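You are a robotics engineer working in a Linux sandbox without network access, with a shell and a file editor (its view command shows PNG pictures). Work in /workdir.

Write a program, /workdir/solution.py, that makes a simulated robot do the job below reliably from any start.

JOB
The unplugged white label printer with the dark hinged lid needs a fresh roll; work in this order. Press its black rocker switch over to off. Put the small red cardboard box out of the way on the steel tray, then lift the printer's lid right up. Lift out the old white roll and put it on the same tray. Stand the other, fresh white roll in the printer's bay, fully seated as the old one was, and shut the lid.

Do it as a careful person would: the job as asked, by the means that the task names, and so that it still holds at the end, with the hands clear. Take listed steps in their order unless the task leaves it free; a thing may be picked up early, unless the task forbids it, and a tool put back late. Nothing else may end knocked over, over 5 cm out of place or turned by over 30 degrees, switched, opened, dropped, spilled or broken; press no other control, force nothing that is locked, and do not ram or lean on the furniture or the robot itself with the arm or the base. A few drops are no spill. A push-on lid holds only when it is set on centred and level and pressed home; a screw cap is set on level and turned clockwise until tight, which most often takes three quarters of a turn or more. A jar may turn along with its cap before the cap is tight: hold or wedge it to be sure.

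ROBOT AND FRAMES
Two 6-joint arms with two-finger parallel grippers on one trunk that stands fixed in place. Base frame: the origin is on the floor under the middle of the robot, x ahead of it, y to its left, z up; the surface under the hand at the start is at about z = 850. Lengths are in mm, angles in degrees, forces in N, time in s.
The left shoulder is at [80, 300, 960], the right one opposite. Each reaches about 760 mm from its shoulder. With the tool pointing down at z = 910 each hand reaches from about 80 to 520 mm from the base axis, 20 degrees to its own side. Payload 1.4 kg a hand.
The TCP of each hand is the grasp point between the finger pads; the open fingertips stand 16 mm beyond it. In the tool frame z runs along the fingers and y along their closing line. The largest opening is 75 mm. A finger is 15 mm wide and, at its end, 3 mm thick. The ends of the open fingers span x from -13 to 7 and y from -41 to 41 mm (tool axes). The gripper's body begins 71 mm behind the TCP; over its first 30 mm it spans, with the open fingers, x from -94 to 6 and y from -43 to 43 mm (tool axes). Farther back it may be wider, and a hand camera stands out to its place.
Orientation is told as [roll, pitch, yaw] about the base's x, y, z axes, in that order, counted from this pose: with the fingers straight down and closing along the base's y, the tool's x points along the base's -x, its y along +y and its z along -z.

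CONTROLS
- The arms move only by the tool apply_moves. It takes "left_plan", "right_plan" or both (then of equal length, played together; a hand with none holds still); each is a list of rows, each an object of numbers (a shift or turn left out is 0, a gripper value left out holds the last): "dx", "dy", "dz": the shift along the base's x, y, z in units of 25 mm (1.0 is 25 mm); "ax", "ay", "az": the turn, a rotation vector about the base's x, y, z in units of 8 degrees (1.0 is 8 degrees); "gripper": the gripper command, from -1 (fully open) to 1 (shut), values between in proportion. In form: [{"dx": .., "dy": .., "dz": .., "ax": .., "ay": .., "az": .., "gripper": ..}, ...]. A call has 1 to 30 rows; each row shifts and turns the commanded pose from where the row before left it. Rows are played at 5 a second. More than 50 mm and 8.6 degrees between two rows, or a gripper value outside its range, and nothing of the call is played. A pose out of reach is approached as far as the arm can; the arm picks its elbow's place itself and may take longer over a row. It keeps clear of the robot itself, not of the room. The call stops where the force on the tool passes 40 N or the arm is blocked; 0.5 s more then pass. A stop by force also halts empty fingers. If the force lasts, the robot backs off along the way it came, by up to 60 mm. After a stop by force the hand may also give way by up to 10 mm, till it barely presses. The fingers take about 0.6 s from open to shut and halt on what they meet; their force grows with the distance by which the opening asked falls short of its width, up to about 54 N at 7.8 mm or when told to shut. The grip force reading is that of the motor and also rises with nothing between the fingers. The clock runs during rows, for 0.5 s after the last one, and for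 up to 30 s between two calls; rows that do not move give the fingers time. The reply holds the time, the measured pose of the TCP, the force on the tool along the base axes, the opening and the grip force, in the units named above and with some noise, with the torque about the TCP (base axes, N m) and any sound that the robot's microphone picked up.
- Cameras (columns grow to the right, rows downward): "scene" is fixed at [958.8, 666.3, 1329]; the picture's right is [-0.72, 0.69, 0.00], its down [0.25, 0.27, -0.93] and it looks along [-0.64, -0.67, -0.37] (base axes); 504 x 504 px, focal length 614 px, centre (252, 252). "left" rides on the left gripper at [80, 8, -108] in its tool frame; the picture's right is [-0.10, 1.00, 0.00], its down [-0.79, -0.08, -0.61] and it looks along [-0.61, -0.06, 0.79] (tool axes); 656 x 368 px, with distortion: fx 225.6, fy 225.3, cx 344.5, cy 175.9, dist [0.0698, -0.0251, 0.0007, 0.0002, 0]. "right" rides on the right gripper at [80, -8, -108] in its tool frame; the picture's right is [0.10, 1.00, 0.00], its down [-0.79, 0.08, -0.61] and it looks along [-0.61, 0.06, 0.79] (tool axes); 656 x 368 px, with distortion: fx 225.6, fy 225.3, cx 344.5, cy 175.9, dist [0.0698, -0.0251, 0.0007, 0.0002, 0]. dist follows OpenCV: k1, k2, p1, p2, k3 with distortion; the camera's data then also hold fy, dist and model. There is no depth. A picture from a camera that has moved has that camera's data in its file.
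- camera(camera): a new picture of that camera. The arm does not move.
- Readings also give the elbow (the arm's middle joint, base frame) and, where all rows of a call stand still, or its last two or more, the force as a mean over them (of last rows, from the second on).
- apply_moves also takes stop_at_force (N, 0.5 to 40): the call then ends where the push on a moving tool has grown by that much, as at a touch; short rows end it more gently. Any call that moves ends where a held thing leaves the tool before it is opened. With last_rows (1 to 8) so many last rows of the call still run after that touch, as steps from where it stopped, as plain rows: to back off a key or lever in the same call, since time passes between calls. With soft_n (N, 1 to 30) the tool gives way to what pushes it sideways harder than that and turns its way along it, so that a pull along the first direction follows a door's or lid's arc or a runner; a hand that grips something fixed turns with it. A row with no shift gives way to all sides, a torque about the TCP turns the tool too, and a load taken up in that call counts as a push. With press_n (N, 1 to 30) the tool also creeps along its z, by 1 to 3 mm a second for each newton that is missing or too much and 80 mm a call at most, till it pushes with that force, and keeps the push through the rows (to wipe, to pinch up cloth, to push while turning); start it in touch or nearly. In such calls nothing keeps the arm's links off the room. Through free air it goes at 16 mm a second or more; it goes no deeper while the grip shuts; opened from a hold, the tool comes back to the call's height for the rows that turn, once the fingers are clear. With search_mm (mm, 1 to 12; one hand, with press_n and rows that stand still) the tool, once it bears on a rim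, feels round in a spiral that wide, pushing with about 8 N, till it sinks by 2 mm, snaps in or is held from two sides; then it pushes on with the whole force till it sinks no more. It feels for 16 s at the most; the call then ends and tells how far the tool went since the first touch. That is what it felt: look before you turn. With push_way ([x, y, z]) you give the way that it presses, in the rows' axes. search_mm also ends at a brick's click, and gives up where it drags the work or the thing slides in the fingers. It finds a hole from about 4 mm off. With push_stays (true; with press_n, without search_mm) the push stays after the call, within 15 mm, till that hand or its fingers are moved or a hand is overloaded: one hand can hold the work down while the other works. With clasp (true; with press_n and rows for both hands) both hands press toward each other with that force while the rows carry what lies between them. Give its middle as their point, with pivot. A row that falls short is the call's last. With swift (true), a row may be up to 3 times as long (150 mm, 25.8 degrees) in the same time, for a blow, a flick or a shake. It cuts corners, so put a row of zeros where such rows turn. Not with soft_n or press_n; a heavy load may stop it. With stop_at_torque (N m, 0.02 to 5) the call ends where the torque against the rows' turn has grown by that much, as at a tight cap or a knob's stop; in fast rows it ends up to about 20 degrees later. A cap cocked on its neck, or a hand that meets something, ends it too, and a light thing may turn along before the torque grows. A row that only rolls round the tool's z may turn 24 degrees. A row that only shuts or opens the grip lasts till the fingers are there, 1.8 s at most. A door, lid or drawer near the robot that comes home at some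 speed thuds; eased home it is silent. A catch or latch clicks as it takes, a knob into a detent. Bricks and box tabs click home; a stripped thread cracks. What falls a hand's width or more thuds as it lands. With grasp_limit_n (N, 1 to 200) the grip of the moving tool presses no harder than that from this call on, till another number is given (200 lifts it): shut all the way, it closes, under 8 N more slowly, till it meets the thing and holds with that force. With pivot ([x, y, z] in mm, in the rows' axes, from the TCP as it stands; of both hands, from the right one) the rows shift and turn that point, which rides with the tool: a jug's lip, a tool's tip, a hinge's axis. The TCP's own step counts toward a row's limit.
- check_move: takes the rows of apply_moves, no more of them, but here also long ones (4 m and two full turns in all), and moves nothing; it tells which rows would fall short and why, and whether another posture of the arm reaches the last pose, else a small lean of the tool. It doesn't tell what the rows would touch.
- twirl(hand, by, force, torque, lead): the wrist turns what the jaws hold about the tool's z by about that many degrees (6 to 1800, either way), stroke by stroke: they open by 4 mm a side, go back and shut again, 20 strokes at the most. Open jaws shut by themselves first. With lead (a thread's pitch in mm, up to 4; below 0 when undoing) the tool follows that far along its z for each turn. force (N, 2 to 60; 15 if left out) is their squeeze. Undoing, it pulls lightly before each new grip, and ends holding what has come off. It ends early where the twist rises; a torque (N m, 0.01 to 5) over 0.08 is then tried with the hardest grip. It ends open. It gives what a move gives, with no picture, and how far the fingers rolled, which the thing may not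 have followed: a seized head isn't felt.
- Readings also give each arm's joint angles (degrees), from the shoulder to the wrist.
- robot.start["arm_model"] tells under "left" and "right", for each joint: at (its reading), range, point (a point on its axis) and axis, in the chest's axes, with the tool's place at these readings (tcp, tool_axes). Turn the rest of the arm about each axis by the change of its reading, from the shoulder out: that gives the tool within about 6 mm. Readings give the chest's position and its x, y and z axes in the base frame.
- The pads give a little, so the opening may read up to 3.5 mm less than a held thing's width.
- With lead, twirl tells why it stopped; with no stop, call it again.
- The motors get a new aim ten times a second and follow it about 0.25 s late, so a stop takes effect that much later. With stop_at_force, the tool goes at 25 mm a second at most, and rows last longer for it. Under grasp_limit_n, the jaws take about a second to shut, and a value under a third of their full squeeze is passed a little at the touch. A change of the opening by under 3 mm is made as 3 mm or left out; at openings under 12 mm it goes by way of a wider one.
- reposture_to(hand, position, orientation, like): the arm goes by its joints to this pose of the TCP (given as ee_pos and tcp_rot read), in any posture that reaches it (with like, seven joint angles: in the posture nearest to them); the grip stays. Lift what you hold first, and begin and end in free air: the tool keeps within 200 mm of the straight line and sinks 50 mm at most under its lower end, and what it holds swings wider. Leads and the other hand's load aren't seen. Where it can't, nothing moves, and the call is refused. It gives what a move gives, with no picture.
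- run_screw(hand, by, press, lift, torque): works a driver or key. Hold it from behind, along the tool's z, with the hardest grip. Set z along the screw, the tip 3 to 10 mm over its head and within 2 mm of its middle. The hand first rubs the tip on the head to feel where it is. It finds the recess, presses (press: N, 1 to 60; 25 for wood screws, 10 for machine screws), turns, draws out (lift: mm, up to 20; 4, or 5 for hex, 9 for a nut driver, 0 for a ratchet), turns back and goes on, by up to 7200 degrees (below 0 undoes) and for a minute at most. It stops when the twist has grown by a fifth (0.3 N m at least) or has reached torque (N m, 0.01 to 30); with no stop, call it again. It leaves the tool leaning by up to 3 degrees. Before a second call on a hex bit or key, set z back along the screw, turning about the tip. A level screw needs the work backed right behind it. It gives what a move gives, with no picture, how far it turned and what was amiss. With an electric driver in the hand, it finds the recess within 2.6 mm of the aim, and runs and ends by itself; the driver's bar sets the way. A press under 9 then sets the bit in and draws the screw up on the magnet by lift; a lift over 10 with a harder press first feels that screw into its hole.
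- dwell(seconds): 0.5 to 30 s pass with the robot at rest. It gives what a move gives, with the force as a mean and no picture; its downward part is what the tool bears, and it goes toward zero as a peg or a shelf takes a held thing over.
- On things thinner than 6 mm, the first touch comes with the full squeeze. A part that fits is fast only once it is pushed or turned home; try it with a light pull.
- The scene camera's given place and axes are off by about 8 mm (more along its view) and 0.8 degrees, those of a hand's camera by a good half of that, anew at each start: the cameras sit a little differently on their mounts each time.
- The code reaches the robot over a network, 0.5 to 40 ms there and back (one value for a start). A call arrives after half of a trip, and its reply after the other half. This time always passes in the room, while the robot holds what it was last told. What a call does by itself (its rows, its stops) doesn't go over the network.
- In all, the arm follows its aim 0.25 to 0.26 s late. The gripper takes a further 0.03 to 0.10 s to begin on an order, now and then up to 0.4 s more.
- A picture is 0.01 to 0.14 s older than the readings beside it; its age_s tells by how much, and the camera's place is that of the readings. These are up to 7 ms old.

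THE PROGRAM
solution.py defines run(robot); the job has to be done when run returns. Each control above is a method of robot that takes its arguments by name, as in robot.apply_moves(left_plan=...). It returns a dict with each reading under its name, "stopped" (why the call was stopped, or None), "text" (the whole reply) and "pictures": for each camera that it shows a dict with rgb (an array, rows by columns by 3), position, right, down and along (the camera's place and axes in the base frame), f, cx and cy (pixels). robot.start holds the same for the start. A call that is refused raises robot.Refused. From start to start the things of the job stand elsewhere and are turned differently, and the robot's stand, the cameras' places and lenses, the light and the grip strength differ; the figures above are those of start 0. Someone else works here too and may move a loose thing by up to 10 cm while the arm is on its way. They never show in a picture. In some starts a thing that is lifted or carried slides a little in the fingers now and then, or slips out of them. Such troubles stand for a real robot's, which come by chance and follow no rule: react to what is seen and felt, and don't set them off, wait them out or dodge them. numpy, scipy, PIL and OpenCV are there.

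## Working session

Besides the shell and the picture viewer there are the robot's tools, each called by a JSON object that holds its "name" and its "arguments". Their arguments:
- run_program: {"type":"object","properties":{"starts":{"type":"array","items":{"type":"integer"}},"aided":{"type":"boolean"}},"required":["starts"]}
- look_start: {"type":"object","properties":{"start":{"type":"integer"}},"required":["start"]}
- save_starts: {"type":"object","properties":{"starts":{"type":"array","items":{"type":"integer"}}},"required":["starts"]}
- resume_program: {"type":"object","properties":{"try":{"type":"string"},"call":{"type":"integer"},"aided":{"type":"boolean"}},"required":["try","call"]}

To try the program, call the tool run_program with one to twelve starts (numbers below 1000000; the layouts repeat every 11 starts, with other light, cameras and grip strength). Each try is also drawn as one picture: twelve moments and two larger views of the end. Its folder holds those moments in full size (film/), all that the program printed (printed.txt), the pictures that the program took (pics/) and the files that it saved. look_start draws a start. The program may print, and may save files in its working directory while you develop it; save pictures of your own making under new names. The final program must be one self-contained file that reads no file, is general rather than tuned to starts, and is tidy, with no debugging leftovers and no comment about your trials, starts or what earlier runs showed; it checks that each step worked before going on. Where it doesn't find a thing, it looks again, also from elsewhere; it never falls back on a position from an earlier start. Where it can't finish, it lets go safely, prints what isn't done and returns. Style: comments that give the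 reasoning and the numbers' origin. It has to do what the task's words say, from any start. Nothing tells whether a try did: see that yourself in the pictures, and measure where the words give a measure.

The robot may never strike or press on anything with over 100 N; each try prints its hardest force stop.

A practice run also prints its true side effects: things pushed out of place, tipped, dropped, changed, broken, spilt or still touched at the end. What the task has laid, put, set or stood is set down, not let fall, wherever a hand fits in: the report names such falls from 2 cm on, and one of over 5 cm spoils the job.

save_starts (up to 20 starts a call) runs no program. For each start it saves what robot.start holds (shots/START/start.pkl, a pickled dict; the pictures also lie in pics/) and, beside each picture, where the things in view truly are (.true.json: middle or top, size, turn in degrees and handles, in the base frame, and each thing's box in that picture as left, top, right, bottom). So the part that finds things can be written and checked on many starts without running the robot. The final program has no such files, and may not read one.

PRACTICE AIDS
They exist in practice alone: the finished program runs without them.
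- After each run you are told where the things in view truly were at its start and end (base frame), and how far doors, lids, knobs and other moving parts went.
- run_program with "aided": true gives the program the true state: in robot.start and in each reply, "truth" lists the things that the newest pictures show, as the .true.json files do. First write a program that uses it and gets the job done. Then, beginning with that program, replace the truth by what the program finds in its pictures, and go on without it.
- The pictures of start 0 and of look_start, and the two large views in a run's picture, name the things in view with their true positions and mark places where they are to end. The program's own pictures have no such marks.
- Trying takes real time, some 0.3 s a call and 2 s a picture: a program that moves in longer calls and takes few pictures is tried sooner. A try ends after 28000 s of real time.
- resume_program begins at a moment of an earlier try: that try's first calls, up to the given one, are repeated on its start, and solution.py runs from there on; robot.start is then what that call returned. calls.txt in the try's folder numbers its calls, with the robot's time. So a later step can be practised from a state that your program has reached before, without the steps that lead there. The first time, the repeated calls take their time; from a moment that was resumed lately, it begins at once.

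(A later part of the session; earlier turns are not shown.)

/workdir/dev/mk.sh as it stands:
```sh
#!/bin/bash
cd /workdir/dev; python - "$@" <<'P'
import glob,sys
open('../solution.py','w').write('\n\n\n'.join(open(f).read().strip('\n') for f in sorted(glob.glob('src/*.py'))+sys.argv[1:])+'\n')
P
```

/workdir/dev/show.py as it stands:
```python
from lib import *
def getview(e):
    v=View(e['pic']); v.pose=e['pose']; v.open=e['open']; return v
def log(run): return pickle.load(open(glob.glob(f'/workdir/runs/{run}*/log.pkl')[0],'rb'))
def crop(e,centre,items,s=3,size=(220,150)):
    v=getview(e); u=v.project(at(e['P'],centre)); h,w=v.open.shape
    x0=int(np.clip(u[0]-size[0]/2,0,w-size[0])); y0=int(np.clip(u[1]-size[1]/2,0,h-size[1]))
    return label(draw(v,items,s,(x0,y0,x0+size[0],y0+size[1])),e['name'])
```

View /tmp/v.png

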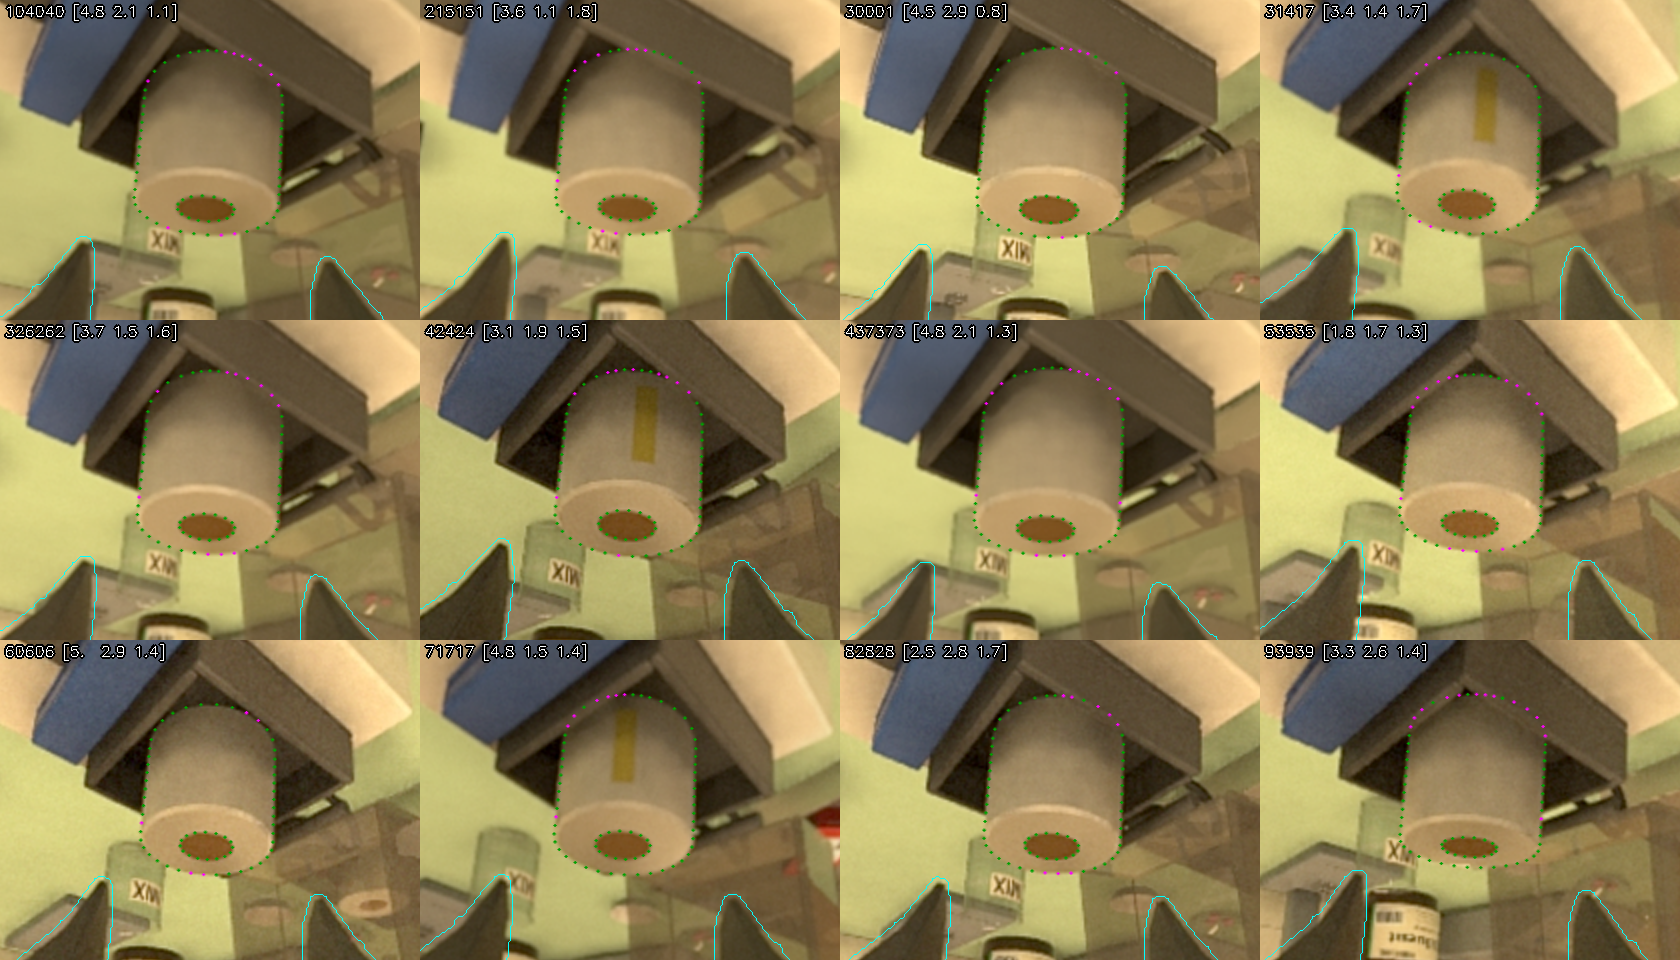

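```bash
cd /workdir/dev && cat seat.py; cat ../runs/021_start82828/trace.txt | cut -c1-200 | head -150; ls ../runs/021_start82828
```

```text
from show import *
ims=[]
for p in sorted(glob.glob(f'/workdir/runs/{sys.argv[1]}*/log.pkl')):
    L=pickle.load(open(p,'rb')); es=[e for e in L if 'let_go' in e['name']]; e=es[-1]; v=getview(e)
    u=v.project(at(e['P'],BAY+30*Z)); x0=int(np.clip(u[0]-105,0,656-210)); y0=int(np.clip(u[1]-80,0,368-160))
    T=e['things']['fresh roll']
    ims.append(label(draw(v,[(ROLL,T)],2,(x0,y0,x0+210,y0+160)),p.split('/')[-2][9:]+' '+str(at(inv(e['P']),at(T))-BAY)))
sheet(ims,'/tmp/v.png',4)
[3] travel right [ 350. -300. 1030.] h0 t15 r0 err [ 0.2  0.7 -2.7] t 5.6
[4] travel left [ 350.  300. 1030.] h0 t15 r0 err [ 1.2 -1.4 -0.5] t 7.3
[5] look 0 right lookouts A [-525.2   87.     0.3] P [531.1 -92.6  -1.8]
[6] look 1 scene lookouts A  P [523.8 -87.1  -0.5] red box [540.8 -16.9 974.1] -73 fresh roll [ 617.4 -342.3  849.4]
[7] look 2 left lookouts A [-1.7  5.2  4.2] P [522.8 -93.6  -0.1]
[7]   tray 1.46 [524. 232. 850.] 0
[8] travel left [ 265.1  505.1 1030. ] h45 t15 r0 err [-2.2 -1.  -4.3] t 16.5
[9] travel right [ 528.4 -282.9  971.1] h60 t45 r45 err [ 0.1 -0.5 -3. ] t 19.3
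[10] look 3 right approach A [ 2.8 -2.6 -1.1] P [520.6 -93.2  -0. ] fresh roll [ 616.4 -349.3  851. ]
[11] travel right [ 564.  -217.3  961.1] h60 t45 r45 err [-1.2 -0.2  1.1] t 21.8
[12] look 4 right approach A [0.5 0.4 0.2] P [520.2 -93.3   0. ] fresh roll [ 616.  -348.8  851. ]
[14] look 5 right approach A [-0.1  0.5 -1.2] P [520.1 -93.3  -0. ] fresh roll [ 616.8 -349.1  850.8]
[20] settle right [-0.2  0.2 -1.4] -> [-0.5  0.4  0.4] 20
[20] == approach True
[22]   reply right None ['heard: click'] w 0.0 F [ 1.1 -2.6  2.6] [ 564.9 -183.5  910.1] h60 t45 r45
[24] look 6 right switch_off A [0.3 0.1 0.9] P [520.  -93.3  -0. ] fresh roll [ 616.5 -348.3  850.8]
[24]   rocker -5.562387676086542
[24] == switch_off None
[25] travel right [ 350. -300. 1030.] h0 t15 r0 err [ 0.2 -0.3  1.7] t 42.0
[26] travel left [ 350.  300. 1030.] h0 t15 r0 err [-0.8 -0.4  0.2] t 45.0
[27] look 7 right lookouts A [-0.3  0.9  0.3] P [519.9 -93.6   0.1] fresh roll [ 616.5 -348.3  850.8]
[28] look 8 scene lookouts A  P [519.8 -93.8   0. ] red box [535.2 -21.2 973.6] -72 fresh roll [ 616.5 -348.3  850.8]
[28] plan red box ('left', '[533.8 -16.9 992.6] h-72 t50 r0', 432)
[29] travel right [ 265.1 -505.1 1030. ] h-45 t15 r0 err [-0.8 -0.3 -0.8] t 55.5
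[30] travel left [ 497.    96.7 1032.6] h-72 t42 r0 err [0.8 0.7 4.5] t 59.5
[31] look 9 left approach A [ 7.4  3.8 -6.6] P [518.8 -94.2   0. ] red box [539.  -28.8 977.5] -72
[32] travel left [ 524.5   15.6 1044.3] h-72 t50 r0 err [-0.4  0.7  0.6] t 61.8
[33] look 10 left approach - [0. 0. 0.] P [518.8 -94.2   0. ] red box [539.9 -31.6 978.3] -71
[35] look 11 left approach - [0. 0. 0.] P [518.8 -94.2   0. ] red box [540.  -32.6 977.6] -71
[42] settle left [ 0.8 -0.2  2.2] -> [-0.7  1.6 -0.1] 42
[42] == approach True
[44] grip left 0 34.0 [ 0.1  0.  -0. ]
[45] settle left [ 0.7 -0.3  2.2] -> [ 0.7 -0.3  2.2] 45
[45] == pick True
[46] travel left [484.1 304.  891.5] h0 t50 r0 err [-2.4  1.5 -4.4] t 82.8
[47] look 12 left hang - [0. 0. 0.] P [518.8 -94.2   0. ]
[47]   load 0.84 37 [ 0.8 -0.1  2.4] [0.1 0.7 0.1]
[49] settle left [-1.4  1.3 -1.8] -> [-0.7 -0.6 -0.6] 49
[50]      step [-1.1 -1.   0.4] [-2.1  0.2  0.8]
[51]      step [0.6 0.4 2.8] [-1.2 -0.3  3. ]
[52]      step [ 1.  -0.3  3. ] [ 0.6 -0.4  1.7]
[53]      step [0.3 0.1 2.6] [-2.5 -0.9  0.8]
[54]      step [1.  0.1 3.9] [-0.9 -0.5  1.3]
[55]      step [3.8 0.9 7.4] [-0.9 -0.3  2.8]
[56] lower left 3.4 [4.  0.4 4.1] [ 1.6  0.  -0.6]
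[57] grip left 50.6 50.3 [-0.   0.4 -0. ]
[59] look 13 left let_go - [0. 0. 0.] P [518.8 -94.2   0. ] red box [492.5 304.1 853.7] 0
[59] == put True
[59] == bring None
[60] travel left [ 265.1  505.1 1030. ] h45 t15 r0 err [-1.4 -2.  -1.9] t 101.8
[61] travel right [ 448.6 -116.5  961.1] h20 t80 r90 err [ 0.8  1.6 -3.3] t 108.5
[62] look 14 right approach A [-4.4  0.1 -0.7] P [518.9 -93.9  -0. ]
[62]   lid 0.0 1.0
[65] look 15 right approach A [-0.2 -0.  -0.3] P [518.9 -93.9  -0.1]
[65]   lid 0.0 0.94
[66] settle right [-0.3  0.3  0.9] -> [-0.3  0.3  0.9] 66
[66] == approach True
[67] grip right 14.0 14.4 [ 0.2 -0.8 -0.8]
[69] look 16 right swing_lid A [-0.2  0.4 -2. ] P [518.9 -93.8  -0.1] old roll [526.6 -43.5 910.2] fresh roll [ 616.5 -348.3  850.8]
[71] look 17 right swing_lid - [0. 0. 0.] P [518.9 -93.8  -0.1] old roll [525.7 -44.8 910.1]
[75] grip right 28.0 28.5 [-1.1  0.1 -0.5]
[77] look 18 right swing_lid - [0. 0. 0.] P [518.9 -93.8  -0.1]
[77]   lid 99.0 0.77
[77] == swing_lid None
[78] travel right [ 350. -300. 1030.] h0 t15 r0 err [-0.9  0.6 -0. ] t 145.1
[79] travel left [ 350.  300. 1030.] h0 t15 r0 err [2.  1.1 0.6] t 148.1
[80] look 19 right lookouts A [ 0.9 -1.7  1.5] P [519.1 -93.7  -0.1] fresh roll [ 616.5 -348.3  850.8]
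[81] look 20 scene lookouts A  P [519.  -93.8  -0.1] old roll [525.7 -44.8 910.1] fresh roll [ 616.5 -348.3  850.8]
[81] plan old roll ('right', '[521.5 -47.3 950.1] h30 t54 r-0', 216)
[82] travel left [ 265.1  505.1 1030. ] h45 t15 r0 err [ 1.3 -1.4  1.4] t 156.6
[83] travel right [ 416.  -108.6  990.1] h30 t42 r0 err [ 1.4 -0.1 -0.1] t 159.6
[84] look 21 right approach A [-0.8 -0.8 -0.9] P [519.  -93.7  -0.1] old roll [526.1 -42.9 910.6]
[85] travel right [ 483.4  -67.6 1007.8] h30 t54 r0 err [-1.5 -2.3  0.8] t 162.1
[86] look 22 right approach A [-1.   1.  -0.2] P [518.9 -93.7  -0.1] old roll [526.3 -42.4 910.6]
[88] look 23 right approach A [ 0.5  0.  -0.4] P [519.  -93.7  -0.1]
[89] settle right [-0.4  0.4  0.4] -> [-0.4  0.4  0.4] 89
[89] == approach True
[91] grip right 0 52.9 [ 0.4 -0.1  0.3]
[93] settle right [-0.5 -1.8 -7.8] -> [ 0.7 -0.7 -0.9] 93
[93] == pick True
[94]   reply right stopped in row 5 (right hand): the held thing left the tool; the commanded pose is now the measured one ['stopped in row 5 (right hand): the held thing left the tool; the commanded 
[94] travel right [486.4 184.1 925. ] h40 t54 r-0 err [ -46.6 -219.1  121.7] t 178.8
[95] grip right 70.2478865666562 70.7 [0. 0. 0.]
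[95] == put False
[96] travel right [ 350. -300. 1030.] h0 t15 r0 err [0.  1.2 3.6] t 183.6
[97] travel left [ 350.  300. 1030.] h0 t15 r0 err [ 2.7  0.4 -1.8] t 186.6
[98] look 24 right lookouts A [ 0.2 -0.2  1.2] P [519.1 -93.7  -0.1] fresh roll [ 616.5 -348.3  850.8]
[99] look 25 scene lookouts A  P [519.1 -93.7  -0.1] fresh roll [ 616.5 -348.3  850.8]
[100] look 26 left lookouts A [ 0.5 -1.8  1.1] P [519.1 -93.5  -0.1] red box [493.3 303.  853.9] -0
[100]   fallen old roll 3 (array([509.9, -36.4, 942.9]), array([4.5, 0.1, 8.9])) [] 18s
[100] plan rescue old roll ('right', '[511.9 -40.4 961.8] h41 t46 r19', array([ 0.5, -0.9, -0. ]), [15.0]) 8s
[101] travel left [ 265.1  505.1 1030. ] h45 t15 r0 err [ 0.5 -1.3 -0.6] t 207.5
[102] travel right [ 425.4 -116.2 1006. ] h41 t44 r19 err [ 2.  -0.4 -1.9] t 210.2
[103] look 27 right approach A [-0.6 -0.7 -1.5] P [519.  -93.5  -0.1] old roll [499.3 -36.5 923.1]
[104] travel right [ 482.   -65.7 1001. ] h41 t45 r18 err [ 0.5  1.8 -0.1] t 212.8
[105] look 28 right approach A [-0.1  0.6  0.7] P [519.  -93.5  -0.1] old roll [499.  -36.2 923. ]
[107] look 29 right approach A [-0.1  0.3 -0.6] P [519.  -93.5  -0.1]
[109] settle right [-1.9 -0.7 -2.6] -> [-0.3 -0.8 -0.7] 109
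[109] == approach True
[111] grip right 0 53.3 [0.3 0.2 1.1]
[113] settle right [-0.4 -1.2 -6.3] -> [ 0.5 -0.4 -2.3] 113
[113] == pick True
[114] travel right [487.6 182.8 932. ] h34 t55 r9 err [ 1.9 -2.6  1.5] t 234.1
[115] look 30 right hang - [0. 0. 0.] P [519.  -93.5  -0.1]
[115]   load 0.78 47 [ 1.9  2.2 -0.4] [-0.6  0.9  0.2]
[118] settle right [ 4.5 -0.   1.1] -> [-1.1 -0.  -0.4] 118
[119]      step [0.2 1.3 6.1] [0.1 0.4 1.5]
[120]      step [0.2 0.5 4.8] [-0.8 -0.4  0.8]
[121]      step [1.  1.2 8.5] [-1.1  0.4  1.1]
[122] lower right 13.5 [ 1.1  1.2 14.6] [-0.8 -0.8 -1.4]
[123] grip right 70.2478865666562 69.9 [1.3 1.7 2.6]
[125] look 31 right let_go - [0. 0. 0.] P [519.  -93.5  -0.1] red box [493.3 303.  853.9] -0
[125] == put True
[126] travel right [ 350. -300. 1030.] h0 t15 r0 err [-0.5 -0.1 -0.2] t 255.5
[127] travel left [ 350.  300. 1030.] h0 t15 r0 err [-0.4  0.8  0.1] t 258.5
[128] look 32 right lookouts A [ 0.2 -0.2  1. ] P [519.1 -93.5  -0.1] fresh roll [ 616.5 -348.3  850.8]
[129] look 33 scene lookouts A  P [519.  -93.4  -0.1] fresh roll [ 616.5 -348.3  850.8]
[130] look 34 left lookouts A [ 0.1 -0.9  0.3] P [518.9 -93.3  -0.1] red box [493.3 302.9 853.8] -0
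[130]   fallen old roll 3 None [] 13s
[131] travel right [ 265.1 -505.1 1030. ] h-45 t15 r0 err [ 1.4 -2.6 -0.2] t 273.2
[132] travel left [ 430.  190. 1060.] h0 t25 r0 err [1.  1.6 1.8] t 275.3
[133] look 35 left lookouts A [-0.7 -0.8 -1. ] P [519.1 -93.5  -0.1] red box [493.8 302.1 851.8] -0
[134] travel left [ 265.1  505.1 1030. ] h45 t15 r0 err [ 0.6 -2.  -1.4] t 280.8
[135] travel right [ 430. -190. 1060.] h0 t25 r0 err [-0.5  0.9  0.5] t 285.1
[136] look 36 right lookouts A [-0.5  0.5 -0.3] P [519.1 -93.5  -0.1] fresh roll [ 616.5 -348.3  850.8]
[136]   fallen old roll 5 (array([481.8, 187.3, 876.6]), array([ 0., -0., 10.])) [] 17s
[136] == bring None
[136] plan fresh roll ('right', '[ 612.8 -348.   892.5] h-5 t38 r0', 72)
[137] travel right [ 504.4 -338.5  945.8] h-5 t38 r0 err [ 0.5 -1.2  5.3] t 304.4
[138] look 37 right approach A [-0.2 -0.  -0.7] P [519.1 -93.5  -0.1] fresh roll [ 616.5 -348.3  850.8]
[139] travel right [ 579.1 -345.   935.8] h-5 t38 r0 err [-0.7 -0.2 -2.3] t 307.0
[140] look 38 right approach - [0. 0. 0.] P [519.1 -93.5  -0.1] fresh roll [ 614.3 -347.6  851. ]
[142] look 39 right approach - [0. 0. 0.] P [519.1 -93.5  -0.1] fresh roll [ 613.5 -348.6  851.3]
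[143] settle right [-0.3  0.3  0.3] -> [-0.3  0.3  0.3] 143
[143] == approach True
[145] grip right 0 52.9 [-0.1 -0.3 -0.9]
[147] settle right [-2.   0.5 -8.8] -> [ 2.4 -0.8  0.8] 147
[147] == pick True
[148] travel right [515.7 -40.5 982.9] h30 t39 r-0 err [-2.  -0.1 -0.9] t 322.6
[149] look 40 right hang A [1.1 0.2 0.3] P [519.1 -93.6  -0.1] old roll [484.1 194.8 851. ]
[149]   load 0.96 73 [-1.3 -0.9 -1.3] [ 0.5 -1.3  0. ]
[150] settle right [-3.2 -1.1 -1.8] -> [-1.2 -0.1 -0.6] 150
[151]      step [ 1.5 -0.2 -1.3] [1.4 0.2 2. ]
[152]      step [0.1 0.4 0. ] [7.2 3.9 0.2]
[153]      step [ 0.6  1.  -0.3] [5.9 2.7 0.8]
[154]      step [0.7 0.6 0.9] [5.8 3.5 1.2]
[155]      step [2.1 1.3 4.3] [10.1  5.5  2.7]
[156]      step [2.5 1.8 6.8] [5.3 2.9 2. ]
[157] lower right 2.8 [2.5 1.8 2.8] [ 0.3  0.8 -0.3]
[158] grip right 70.19299157619096 69.9 [0.3 0.2 0.6]
calls.txt
film
film.png
log.pkl
pics
printed.txt
solution.py
trace.txt
```

```bash
cd /workdir/dev && ./mk.sh && wc ../solution.py && sed -n 1,420p ../solution.py
```

```text
 1716 11270 84352 ../solution.py
"""Changes the roll of a label printer: switch off, box onto the tray, lid up,
old roll onto the tray, fresh roll into the bay, lid down.

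The arms' readings are degrees off and the cameras give no depth, so the printer
serves as the yardstick. Its outline is fitted to every picture, which tells
where that camera, and with it the hand, truly is (World). The loose things are
found by colour and fitted in the same way. Each grasp is chosen for reach and
room, aimed anew from close by, and checked by feel and by a picture.
"""
import itertools
from functools import partial

import cv2
import numpy as np
from scipy.ndimage import map_coordinates
from scipy.spatial import ConvexHull
from scipy.spatial.transform import Rotation

# ---------------------------------------------------------------------------
# Poses are 4x4 matrices; lengths are in mm, angles in degrees.
# ---------------------------------------------------------------------------
X, Y, Z = np.eye(3)
norm = np.linalg.norm
inv = np.linalg.inv


def pose(rot=None, pos=(0, 0, 0)):
    T = np.eye(4)
    if rot is not None:
        T[:3, :3] = rot
    T[:3, 3] = pos
    return T


def turn(vec):
    return Rotation.from_rotvec(vec, degrees=True).as_matrix()


def rotvec(rot):
    return Rotation.from_matrix(rot).as_rotvec(degrees=True)


def shift(*vec):
    return pose(None, vec[0] if len(vec) == 1 else vec)


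def about(vec, pivot):
    """The motion that turns by the rotation vector about the pivot."""
    rot = turn(vec)
    return pose(rot, pivot - rot @ pivot)


def level(pos, yaw=0.0):
    return pose(turn(Z * yaw), pos)


def turns(spot, step=10):
    return np.array([level(spot, yaw) for yaw in range(0, 360, step)])


def yaw_of(T):
    return np.degrees(np.arctan2(T[1, 0], T[0, 0]))


def at(T, points=(0, 0, 0)):
    return np.asarray(points, float) @ T[:3, :3].T + T[:3, 3]


def inside(T, points, half):
    """Whether points lie over the rectangle of these half sizes round pose T."""
    return (abs(at(inv(T), points)[..., :2]) < half).all(-1)


def unit(v):
    return v / norm(v, axis=-1, keepdims=True)


def crosswise(sight):
    """Two unit vectors across a line of sight."""
    side = unit(np.cross(sight, Z + 1e-6 * X))
    return np.stack([side, np.cross(side, unit(sight))], -2)


def gap(a, b):
    """Shift and rotation vector that take pose a to pose b."""
    return b[:3, 3] - a[:3, 3], rotvec(b[:3, :3] @ a[:3, :3].T)


def blend(a, b, t):
    d, w = gap(a, b)
    return pose(turn(w * t) @ a[:3, :3], at(a) + d * t)


def grid(*axes):
    return np.array(list(itertools.product(*axes)), float)


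class Solid:
    """A convex part. Its tint names the channel in which it is brighter than
    what lies round it; a part without a tint only hides others."""

    def __init__(self, corners, tint=None):
        self.corners, self.tint = np.asarray(corners, float), tint
        hull = ConvexHull(self.corners)
        self.faces = hull.equations
        self.planes = np.unique(hull.equations.round(5), axis=0)
        self.edges = np.array([(i, j, *np.delete(hull.simplices[i], k))
                               for i, row in enumerate(hull.neighbors) for k, j in enumerate(row)])

    def moved(self, T):
        return Solid(at(T, self.corners), self.tint)

    def depth(self, points):
        """How far the points lie outside (a lower bound; negative inside)."""
        return (points @ self.planes[:, :3].T + self.planes[:, 3]).max(-1)

    def outline(self, eye, step):
        """Points on the silhouette, `step` radians apart, each with the
        edge's direction and the way out of the silhouette."""
        front = self.faces[:, :3] @ eye + self.faces[:, 3] > 0
        rim = self.edges[front[self.edges[:, 0]] & ~front[self.edges[:, 1]]]
        out = [np.zeros((0, 9))]
        for a, b in self.corners[rim[:, 2:]]:
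            angle = norm(unit(a - eye) - unit(b - eye))
            if angle > 0.4 * step:
                n = max(1, int(angle / step))
                away = unit(np.cross(a - eye, b - eye))
                away *= np.sign(away @ (a - self.corners.mean(0)))
                points = a + np.outer((np.arange(n) + 0.5) / n, b - a)
                out.append(np.c_[points, np.tile(np.r_[unit(b - a), away], (n, 1))])
        return np.vstack(out)

    def hides(self, eye, points):
        """Whether the sight line to each point runs through the part."""
        start = self.planes[:, :3] @ eye + self.planes[:, 3] + 0.3   # grazing lines pass
        slope = (points - eye) @ self.planes[:, :3].T
        t = -start / np.where(abs(slope) < 1e-9, 1e-9, slope)
        enter = np.where(slope < 0, t, 0).max(1)
        leave = np.where(slope >= 0, t, 1).min(1)
        return np.maximum(enter, 0) < np.minimum(leave, 1)


def block(xs, ys, zs, tint=None, frame=np.eye(4)):
    return Solid(at(frame, grid(xs, ys, zs)), tint)


def drum(radius, zs, tint=None, sides=28):
    angles = np.arange(sides) * 2 * np.pi / sides
    return Solid([(radius * np.cos(a), radius * np.sin(a), z) for a in angles for z in zs], tint)


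# ---------------------------------------------------------------------------
# Shapes. The sizes are those of the things themselves, measured in pictures;
# each frame has its origin under the thing's middle, on what it stands on.
# ---------------------------------------------------------------------------
BENCH = 850.0

# The printer's nose points along its -y and the hinge lies at its +y end.
PANEL = pose(turn(X * 32.2), (0, -105, 20.6))   # the sloping front: y up the slope, z out of it
BAY = np.array([0, 55, 59.0])                   # middle of the bay's floor, 68 mm square
HINGE = np.array([0, 103, 82.0])
DECK, BAY_RIM, LID_TOP, LID_OPEN = 56.2, 80.0, 125.0, 100.0
BODY = Solid([(x, y, z) for x in (-60, 60)
              for y, z in ((-105, 17), (-105, 20.6), (-48.4, DECK), (105, DECK), (105, 17))], "white")
HEAD = block((-40, 40), (-7, 12.2), (56, 72.4), "blue")
WELL = block((-40, 40), (16, 95.5), (56, BAY_RIM), "dark")
PRINT_KEY = block((-3.1, 20), (10.4, 21.7), (1.2, 4.9), "blue", PANEL)
SWITCH = Solid(at(PANEL, np.r_[grid((32.6, 53.2), (8.6, 39.8), (0, 0.5)), grid((35, 50), (12.4, 35), (6.5,))]), "dark")
ROCKER = np.array([42.7, 24.3, 7.3])            # middle of its face on the panel; I below it, O above
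PRINTER = [BODY, HEAD, WELL, PRINT_KEY, SWITCH,
           block((-50.8, 14.9), (35.3, 53.3), (0, 0.8), "dark", PANEL),      # display
           block((-12.4, 12.4), (-45.7, -6), (56, 56.7), "dark")]            # label chute
CORD = block((0, 125), (105, 180), (0, 70))                                  # loop and plug, behind the hinge
HOOD = block((-44, 44), (13, 99.5), (82, 124.5), "dark")
TAB = block((-24, 24), (-4.7, 14), (98, 102), "dark")
LID = [HOOD, TAB]

BOX = [block((-34.8, 34.8), (-17.3, 17.3), (0.3, 17.5), "red")]   # 70 x 35 x 18 with soft edges

ROLL_HEIGHT, CORE_RADIUS = 45.6, 11.0
ROLL = [drum(27.2, (0.5, 45), "paper"), drum(CORE_RADIUS, (ROLL_HEIGHT - 0.1, ROLL_HEIGHT + 0.1), "core", 16)]

TRAY_HALF, TRAY_FLOOR, TRAY_RIM = np.array([90, 130.0]), 2.0, 25.0
# The walls are thin; they count as thick as their place is unsure.
TRAY_WALLS = ([block((s * 94, s * 83), (-134, 134), (0, TRAY_RIM)) for s in (1, -1)]
              + [block((-94, 94), (s * 134, s * 123), (0, TRAY_RIM)) for s in (1, -1)])


def swung(angle):
    """The lid's pose in the printer's frame."""
    return about(-X * angle, HINGE)


def plain(shape, T):
    """The shape at pose T as mere obstacles."""
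    return [Solid(at(T, part.corners)) for part in shape]


# A finger's cross-sections in the tool frame, from its tip back: z, the span
# in x, and the span in y counted outward from its pad.
FINGER = [(14, (-5, 6.7), (-0.4, 2.2)), (-14.4, (-27.4, 8.1), (-0.4, 6.2)),
          (-42, (-35, 8.1), (-1.1, 17.7)), (-68, (-80, 8.1), (-1.1, 22))]
TIP = 15.0   # where the fingertips touch, 1 mm beyond their dark outline
OPEN = 75.0
EYE, GAZE = np.array([80, 0, -108.0]), np.array([-0.61, 0, 0.79])   # the hand's camera, roughly


def finger_sections(width, side):
    return [(grid(xs, ys, (z,)) + Y * width / 2) * (1, side, 1) for z, xs, ys in FINGER]


def gripper(width):
    """What the hand's own camera sees of it."""
    parts = [block((-94, 9), (-width / 2 - 33, width / 2 + 33), (-75, -40))]
    for side in (1, -1):
        tip, knee, root, _ = finger_sections(width, side)
        seam = np.r_[knee + Z, knee - Z]
        parts += [Solid(np.r_[tip, knee], "dark"), Solid(np.r_[knee, root], "dark"),
                  Solid(seam + 0.5 * np.sign(seam - seam.mean(0)))]
    return parts


def tip_corners(rot, width=0.0):
    """The corners of both fingertips, from the TCP, for the tool's axes `rot`."""
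    return at(pose(rot), grid((-6, 7), (-width / 2 - 2.5, width / 2 + 2.5), (TIP,)))


def hand_points(width):
    """Points that cover the hand, each with the room it should be given: the
    fingertips are placed to 2 mm, the parts farther back less well."""
    points = []
    for side in (1, -1):
        sections = [np.r_[s, (s[:2] + s[2:]) / 2] for s in finger_sections(width, side)]
        for a, b in zip(sections, sections[1:]):
            points += [a + (b - a) * t for t in (0, 0.25, 0.5, 0.75)]
    points = np.vstack(points)
    fingers = np.c_[points, np.interp(points[:, 2], (-60, TIP), (7, 1.5))]
    body = grid(np.linspace(-94, 6, 6), np.linspace(-43, 43, 5), (-71, -101), (10,))
    wrist = [(-44, 0, z, 50) for z in (-130, -166, -200)]
    camera = [(x, 0, -108, room) for x, room in ((25, 16), (45, 16), (62, 18), (80, 27))]
    return np.vstack([fingers, body, wrist, camera])


# ---------------------------------------------------------------------------
# Seeing: outlines of known shapes are fitted to the edges of a picture.
# ---------------------------------------------------------------------------
# Each tint has one or two mixes of R, G and B, scaled so that a clear edge of
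# that kind has a slope of 1 a pixel or more under the room's yellow light. The
# second mix for white is 0 on the bench, so it also shows a face in the shade.
TINTS = {"dark": np.array([[-0.5, -0.5, 0]]) / 9, "white": np.array([[1, -0.72, 0.15], [1.3, -1.34, 0]]) / 4.5,
         "blue": np.array([[-1, 0, 1]]) / 7, "red": np.array([[1, -1.5, 0]]) / 9,
         "core": np.array([[0, -0.6, -0.4]]) / 7, "paper": np.array([[1, -0.88, 0.1]]) / 2.8}


class View:
    """A picture and the pose of its camera (x right, y down, z along)."""

    def __init__(self, picture):
        self.rgb = picture["rgb"].astype(np.float32)
        self.focal = np.array([picture["f"], picture.get("fy", picture["f"])])
        self.centre = np.array([picture["cx"], picture["cy"]]) - 0.5   # pixel centres are whole numbers here
        self.dist = np.array(picture.get("dist", np.zeros(5)), float)
        axes = np.array([picture["right"], picture["down"], picture["along"]]).T
        self.given = pose(Rotation.from_matrix(axes).as_matrix(), picture["position"])
        self.pose = self.given
        self.open = np.ones(self.rgb.shape[:2], np.uint8)   # 0 where the own gripper is
        self.others = []                                    # solids that may stand in the way
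        self._mixed = {}

    def tones(self, tint, blur, pixels):
        """The values of each of a tint's mixes at some pixels."""
        if (tint, blur) not in self._mixed:
            self._mixed[tint, blur] = [cv2.GaussianBlur(self.rgb @ mix, (0, 0), blur) for mix in TINTS[tint]]
        return np.array([map_coordinates(image, [pixels[..., 1], pixels[..., 0]], order=1, mode="nearest")
                         for image in self._mixed[tint, blur]])

    def project(self, points):
        """Pixels of points; far outside the picture for what the lens cannot
        see (its polynomial folds back beyond a radius of 1.9)."""
        p = (points - self.pose[:3, 3]) @ self.pose[:3, :3]
        xy = p[..., :2] / np.maximum(p[..., 2:], 1e-3)
        x, y = xy[..., 0], xy[..., 1]
        r2 = np.minimum(x * x + y * y, 3.6)
        k1, k2, p1, p2, k3 = self.dist
        gain = 1 + r2 * (k1 + r2 * (k2 + r2 * k3))
        skew = np.stack([2 * p1 * x * y + p2 * (r2 + 2 * x * x), p1 * (r2 + 2 * y * y) + 2 * p2 * x * y], -1)
        return np.clip((xy * gain[..., None] + skew * (r2 < 3.6)[..., None]) * self.focal + self.centre, -3e3, 3e3)

    def rays(self, pixels):
        matrix = np.array([[self.focal[0], 0, self.centre[0]], [0, self.focal[1], self.centre[1]], [0, 0, 1]])
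        xy = cv2.undistortPoints(np.array(pixels, float).reshape(-1, 1, 2), matrix, self.dist)[:, 0]
        return unit(np.c_[xy, np.ones(len(xy))]) @ self.pose[:3, :3].T

    def cover(self, solids):
        """Masks what the solids hide, with 2 pixels to spare."""
        for solid in solids:
            rim = solid.outline(at(self.pose), 0.03)[:, :3]
            pixels = self.project(np.r_[rim, solid.corners])
            hull = cv2.convexHull(np.rint(pixels).astype(np.int32))
            cv2.fillConvexPoly(self.open, hull, 0)
            cv2.polylines(self.open, [hull], True, 0, 4)

    def on_level(self, pixels, z):
        """Where the pixels' rays meet the height z (10 m off if they never do)."""
        rays, eye = self.rays(pixels), at(self.pose)
        reach = (z - eye[2]) / np.where(abs(rays[:, 2]) < 1e-6, 1e-6, rays[:, 2])
        return eye + rays * np.where(reach > 0, np.minimum(reach, 1e4), 1e4)[:, None]

    def shows(self, pixels):
        h, w = self.open.shape
        u, v = np.rint(pixels).astype(int).T
        framed = (u > 2) & (u < w - 3) & (v > 2) & (v < h - 3)
        return (framed & (self.open[np.clip(v, 0, h - 1), np.clip(u, 0, w - 1)] > 0)).T

    def sees(self, points):
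        seen = self.shows(self.project(points))
        for solid in self.others:
            seen &= ~solid.hides(at(self.pose), points)
        return seen

    def colours(self, points):
        u, v = self.project(points).T
        return np.stack([map_coordinates(self.rgb[..., c], [v, u], order=1, mode="nearest").T for c in range(3)], -1)

    def blobs(self, mask, least):
        """Pixel lists of the mask's patches, the largest first."""
        _, labels, stats, _ = cv2.connectedComponentsWithStats(mask.astype(np.uint8) & self.open)
        areas = stats[:, cv2.CC_STAT_AREA]
        return [np.argwhere(labels == i)[:, ::-1] for i in np.argsort(-areas) if i and areas[i] >= least]


class Outline:
    """The visible edge points of a shape that stands at pose T."""

    def __init__(self, view, shape, T, spacing=3.5):
        eye = at(inv(T), at(view.pose))
        rows, tints = [], []
        for part in shape:
            if part.tint:
                found = part.outline(eye, spacing / view.focal[0])
                for other in shape:
                    if other is not part:
                        found = found[~other.hides(eye, found[:, :3])]
                rows.append(found)
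                tints += [part.tint] * len(found)
        rows = np.vstack(rows)
        points = at(T, rows[:, :3])
        keep = view.sees(points)
        self.view, self.share = view, keep.mean() if len(keep) else 0.0
        self.points, self.tints, rows = points[keep], np.array(tints)[keep], rows[keep]
        self.pixels = view.project(self.points)
        self.along = unit(view.project(self.points + rows[:, 3:6] @ T[:3, :3].T * 0.2) - self.pixels)
        outside = view.project(self.points + rows[:, 6:] @ T[:3, :3].T * 0.2) - self.pixels
        self.normals = self.along[:, ::-1] * (1, -1)
        self.normals *= np.sign((self.normals * outside).sum(1))[:, None]

    def sample(self, pixels, blur):
        """The two mixes of each point's own tint at pixels[point, ...]."""
        values = np.zeros((2, *pixels.shape[:-1]))
        for tint in set(self.tints):
            own = self.tints == tint
            values[:, own] = self.view.tones(tint, blur, pixels[own])
        return values

    def edges(self, reach):
        """Offset (pixels, outward) and strength (0 to 1) of the best edge
        within reach of each point; near edges are preferred."""
        t = np.arange(-reach - 1, reach + 1.1, 0.5)
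        line = self.pixels[:, None] + self.normals[:, None] * t[:, None]
        profile = np.mean([self.sample(line + self.along[:, None] * s, 0.7) for s in (-1, 0, 1)], 0)
        slope = (profile[..., :-2] - profile[..., 2:]).max(0) * self.view.shows(line[:, 1:-1])
        left, mid, right = slope[:, :-2], slope[:, 1:-1], slope[:, 2:]
        peaks = (mid >= left) & (mid >= right) & (mid > 0)
        best = (peaks * np.sqrt(np.clip(mid, 0, 4)) / (1 + (t[2:-2] / reach) ** 2)).argmax(1)
        pick = np.arange(len(best)), best
        bend = np.minimum(left[pick] - 2 * mid[pick] + right[pick], -1e-6)
        offset = t[2:-2][best] + np.clip(0.25 * (left[pick] - right[pick]) / bend, -0.5, 0.5)
        return offset, np.clip(mid[pick], 0, 1) * peaks[pick]

    def slopes(self, centre):
        """How far (pixels, outward) each point moves for a degree about the centre, or a mm, along each axis."""
        moves = [np.cross(np.radians(a), self.points - centre) for a in (X, Y, Z)] + [X, Y, Z]
        return np.stack([((self.view.project(self.points + 0.05 * m) - self.pixels) * self.normals).sum(1) / 0.05
                         for m in moves], 1)

    def scores(self, motions, blur, which=slice(None)):
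        """How well the outline, or some of its points, lies on edges after each of many motions."""
        moved = np.einsum("mij,nj->nmi", motions[:, :3, :3], self.points) + motions[:, :3, 3]
        pixels = self.view.project(moved)
        step = self.normals[:, None] * blur
        contrast = (self.sample(pixels - step, blur) - self.sample(pixels + step, blur)).max(0)
        return (np.clip(contrast / 2, -0.3, 1) * self.view.shows(pixels))[which].mean(0)


def outlines(views, shape, T, spacing=3.5):
    """The shape's outlines in those pictures that show enough of it."""
    return [line for line in (Outline(view, shape, T, spacing) for view in views) if len(line.points) > 6]


class Fit:
    """A shape's pose, moved till its outline lies on the edges of some pictures.

    The pose may turn about `pivot` and shift, along the base's axes, by about
    `sigma` (3 angles, 3 lengths; or their covariance) from `prior`; `moved` is
    what it did. `match` is the share of the visible outline that was found,
    `count` the number of those points, `missed` that of the others and `info`
    the pictures' inverse covariance for the six motions."""

    def __init__(self, views, shape, T, sigma, pivot=None, prior=None, reaches=(7, 5, 3, 2, 2)):
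        prior = T if prior is None else prior
        local = at(inv(prior), at(prior) if pivot is None else pivot)
        self.pose, self.match, self.count, self.missed, self.share = T, 0.0, 0, 0, 0.0
        stiffness = inv(sigma if np.ndim(sigma) == 2 else np.diag(np.square(sigma, dtype=float)))
        for reach in reaches:
            lines, centre = outlines(views, shape, T), at(T, local)
            if not lines:
                return
            offset, strength = np.hstack([line.edges(reach) for line in lines])
            slopes = np.vstack([line.slopes(centre) for line in lines])
            moved = np.r_[gap(prior, T)[1], centre - at(prior, local)]
```

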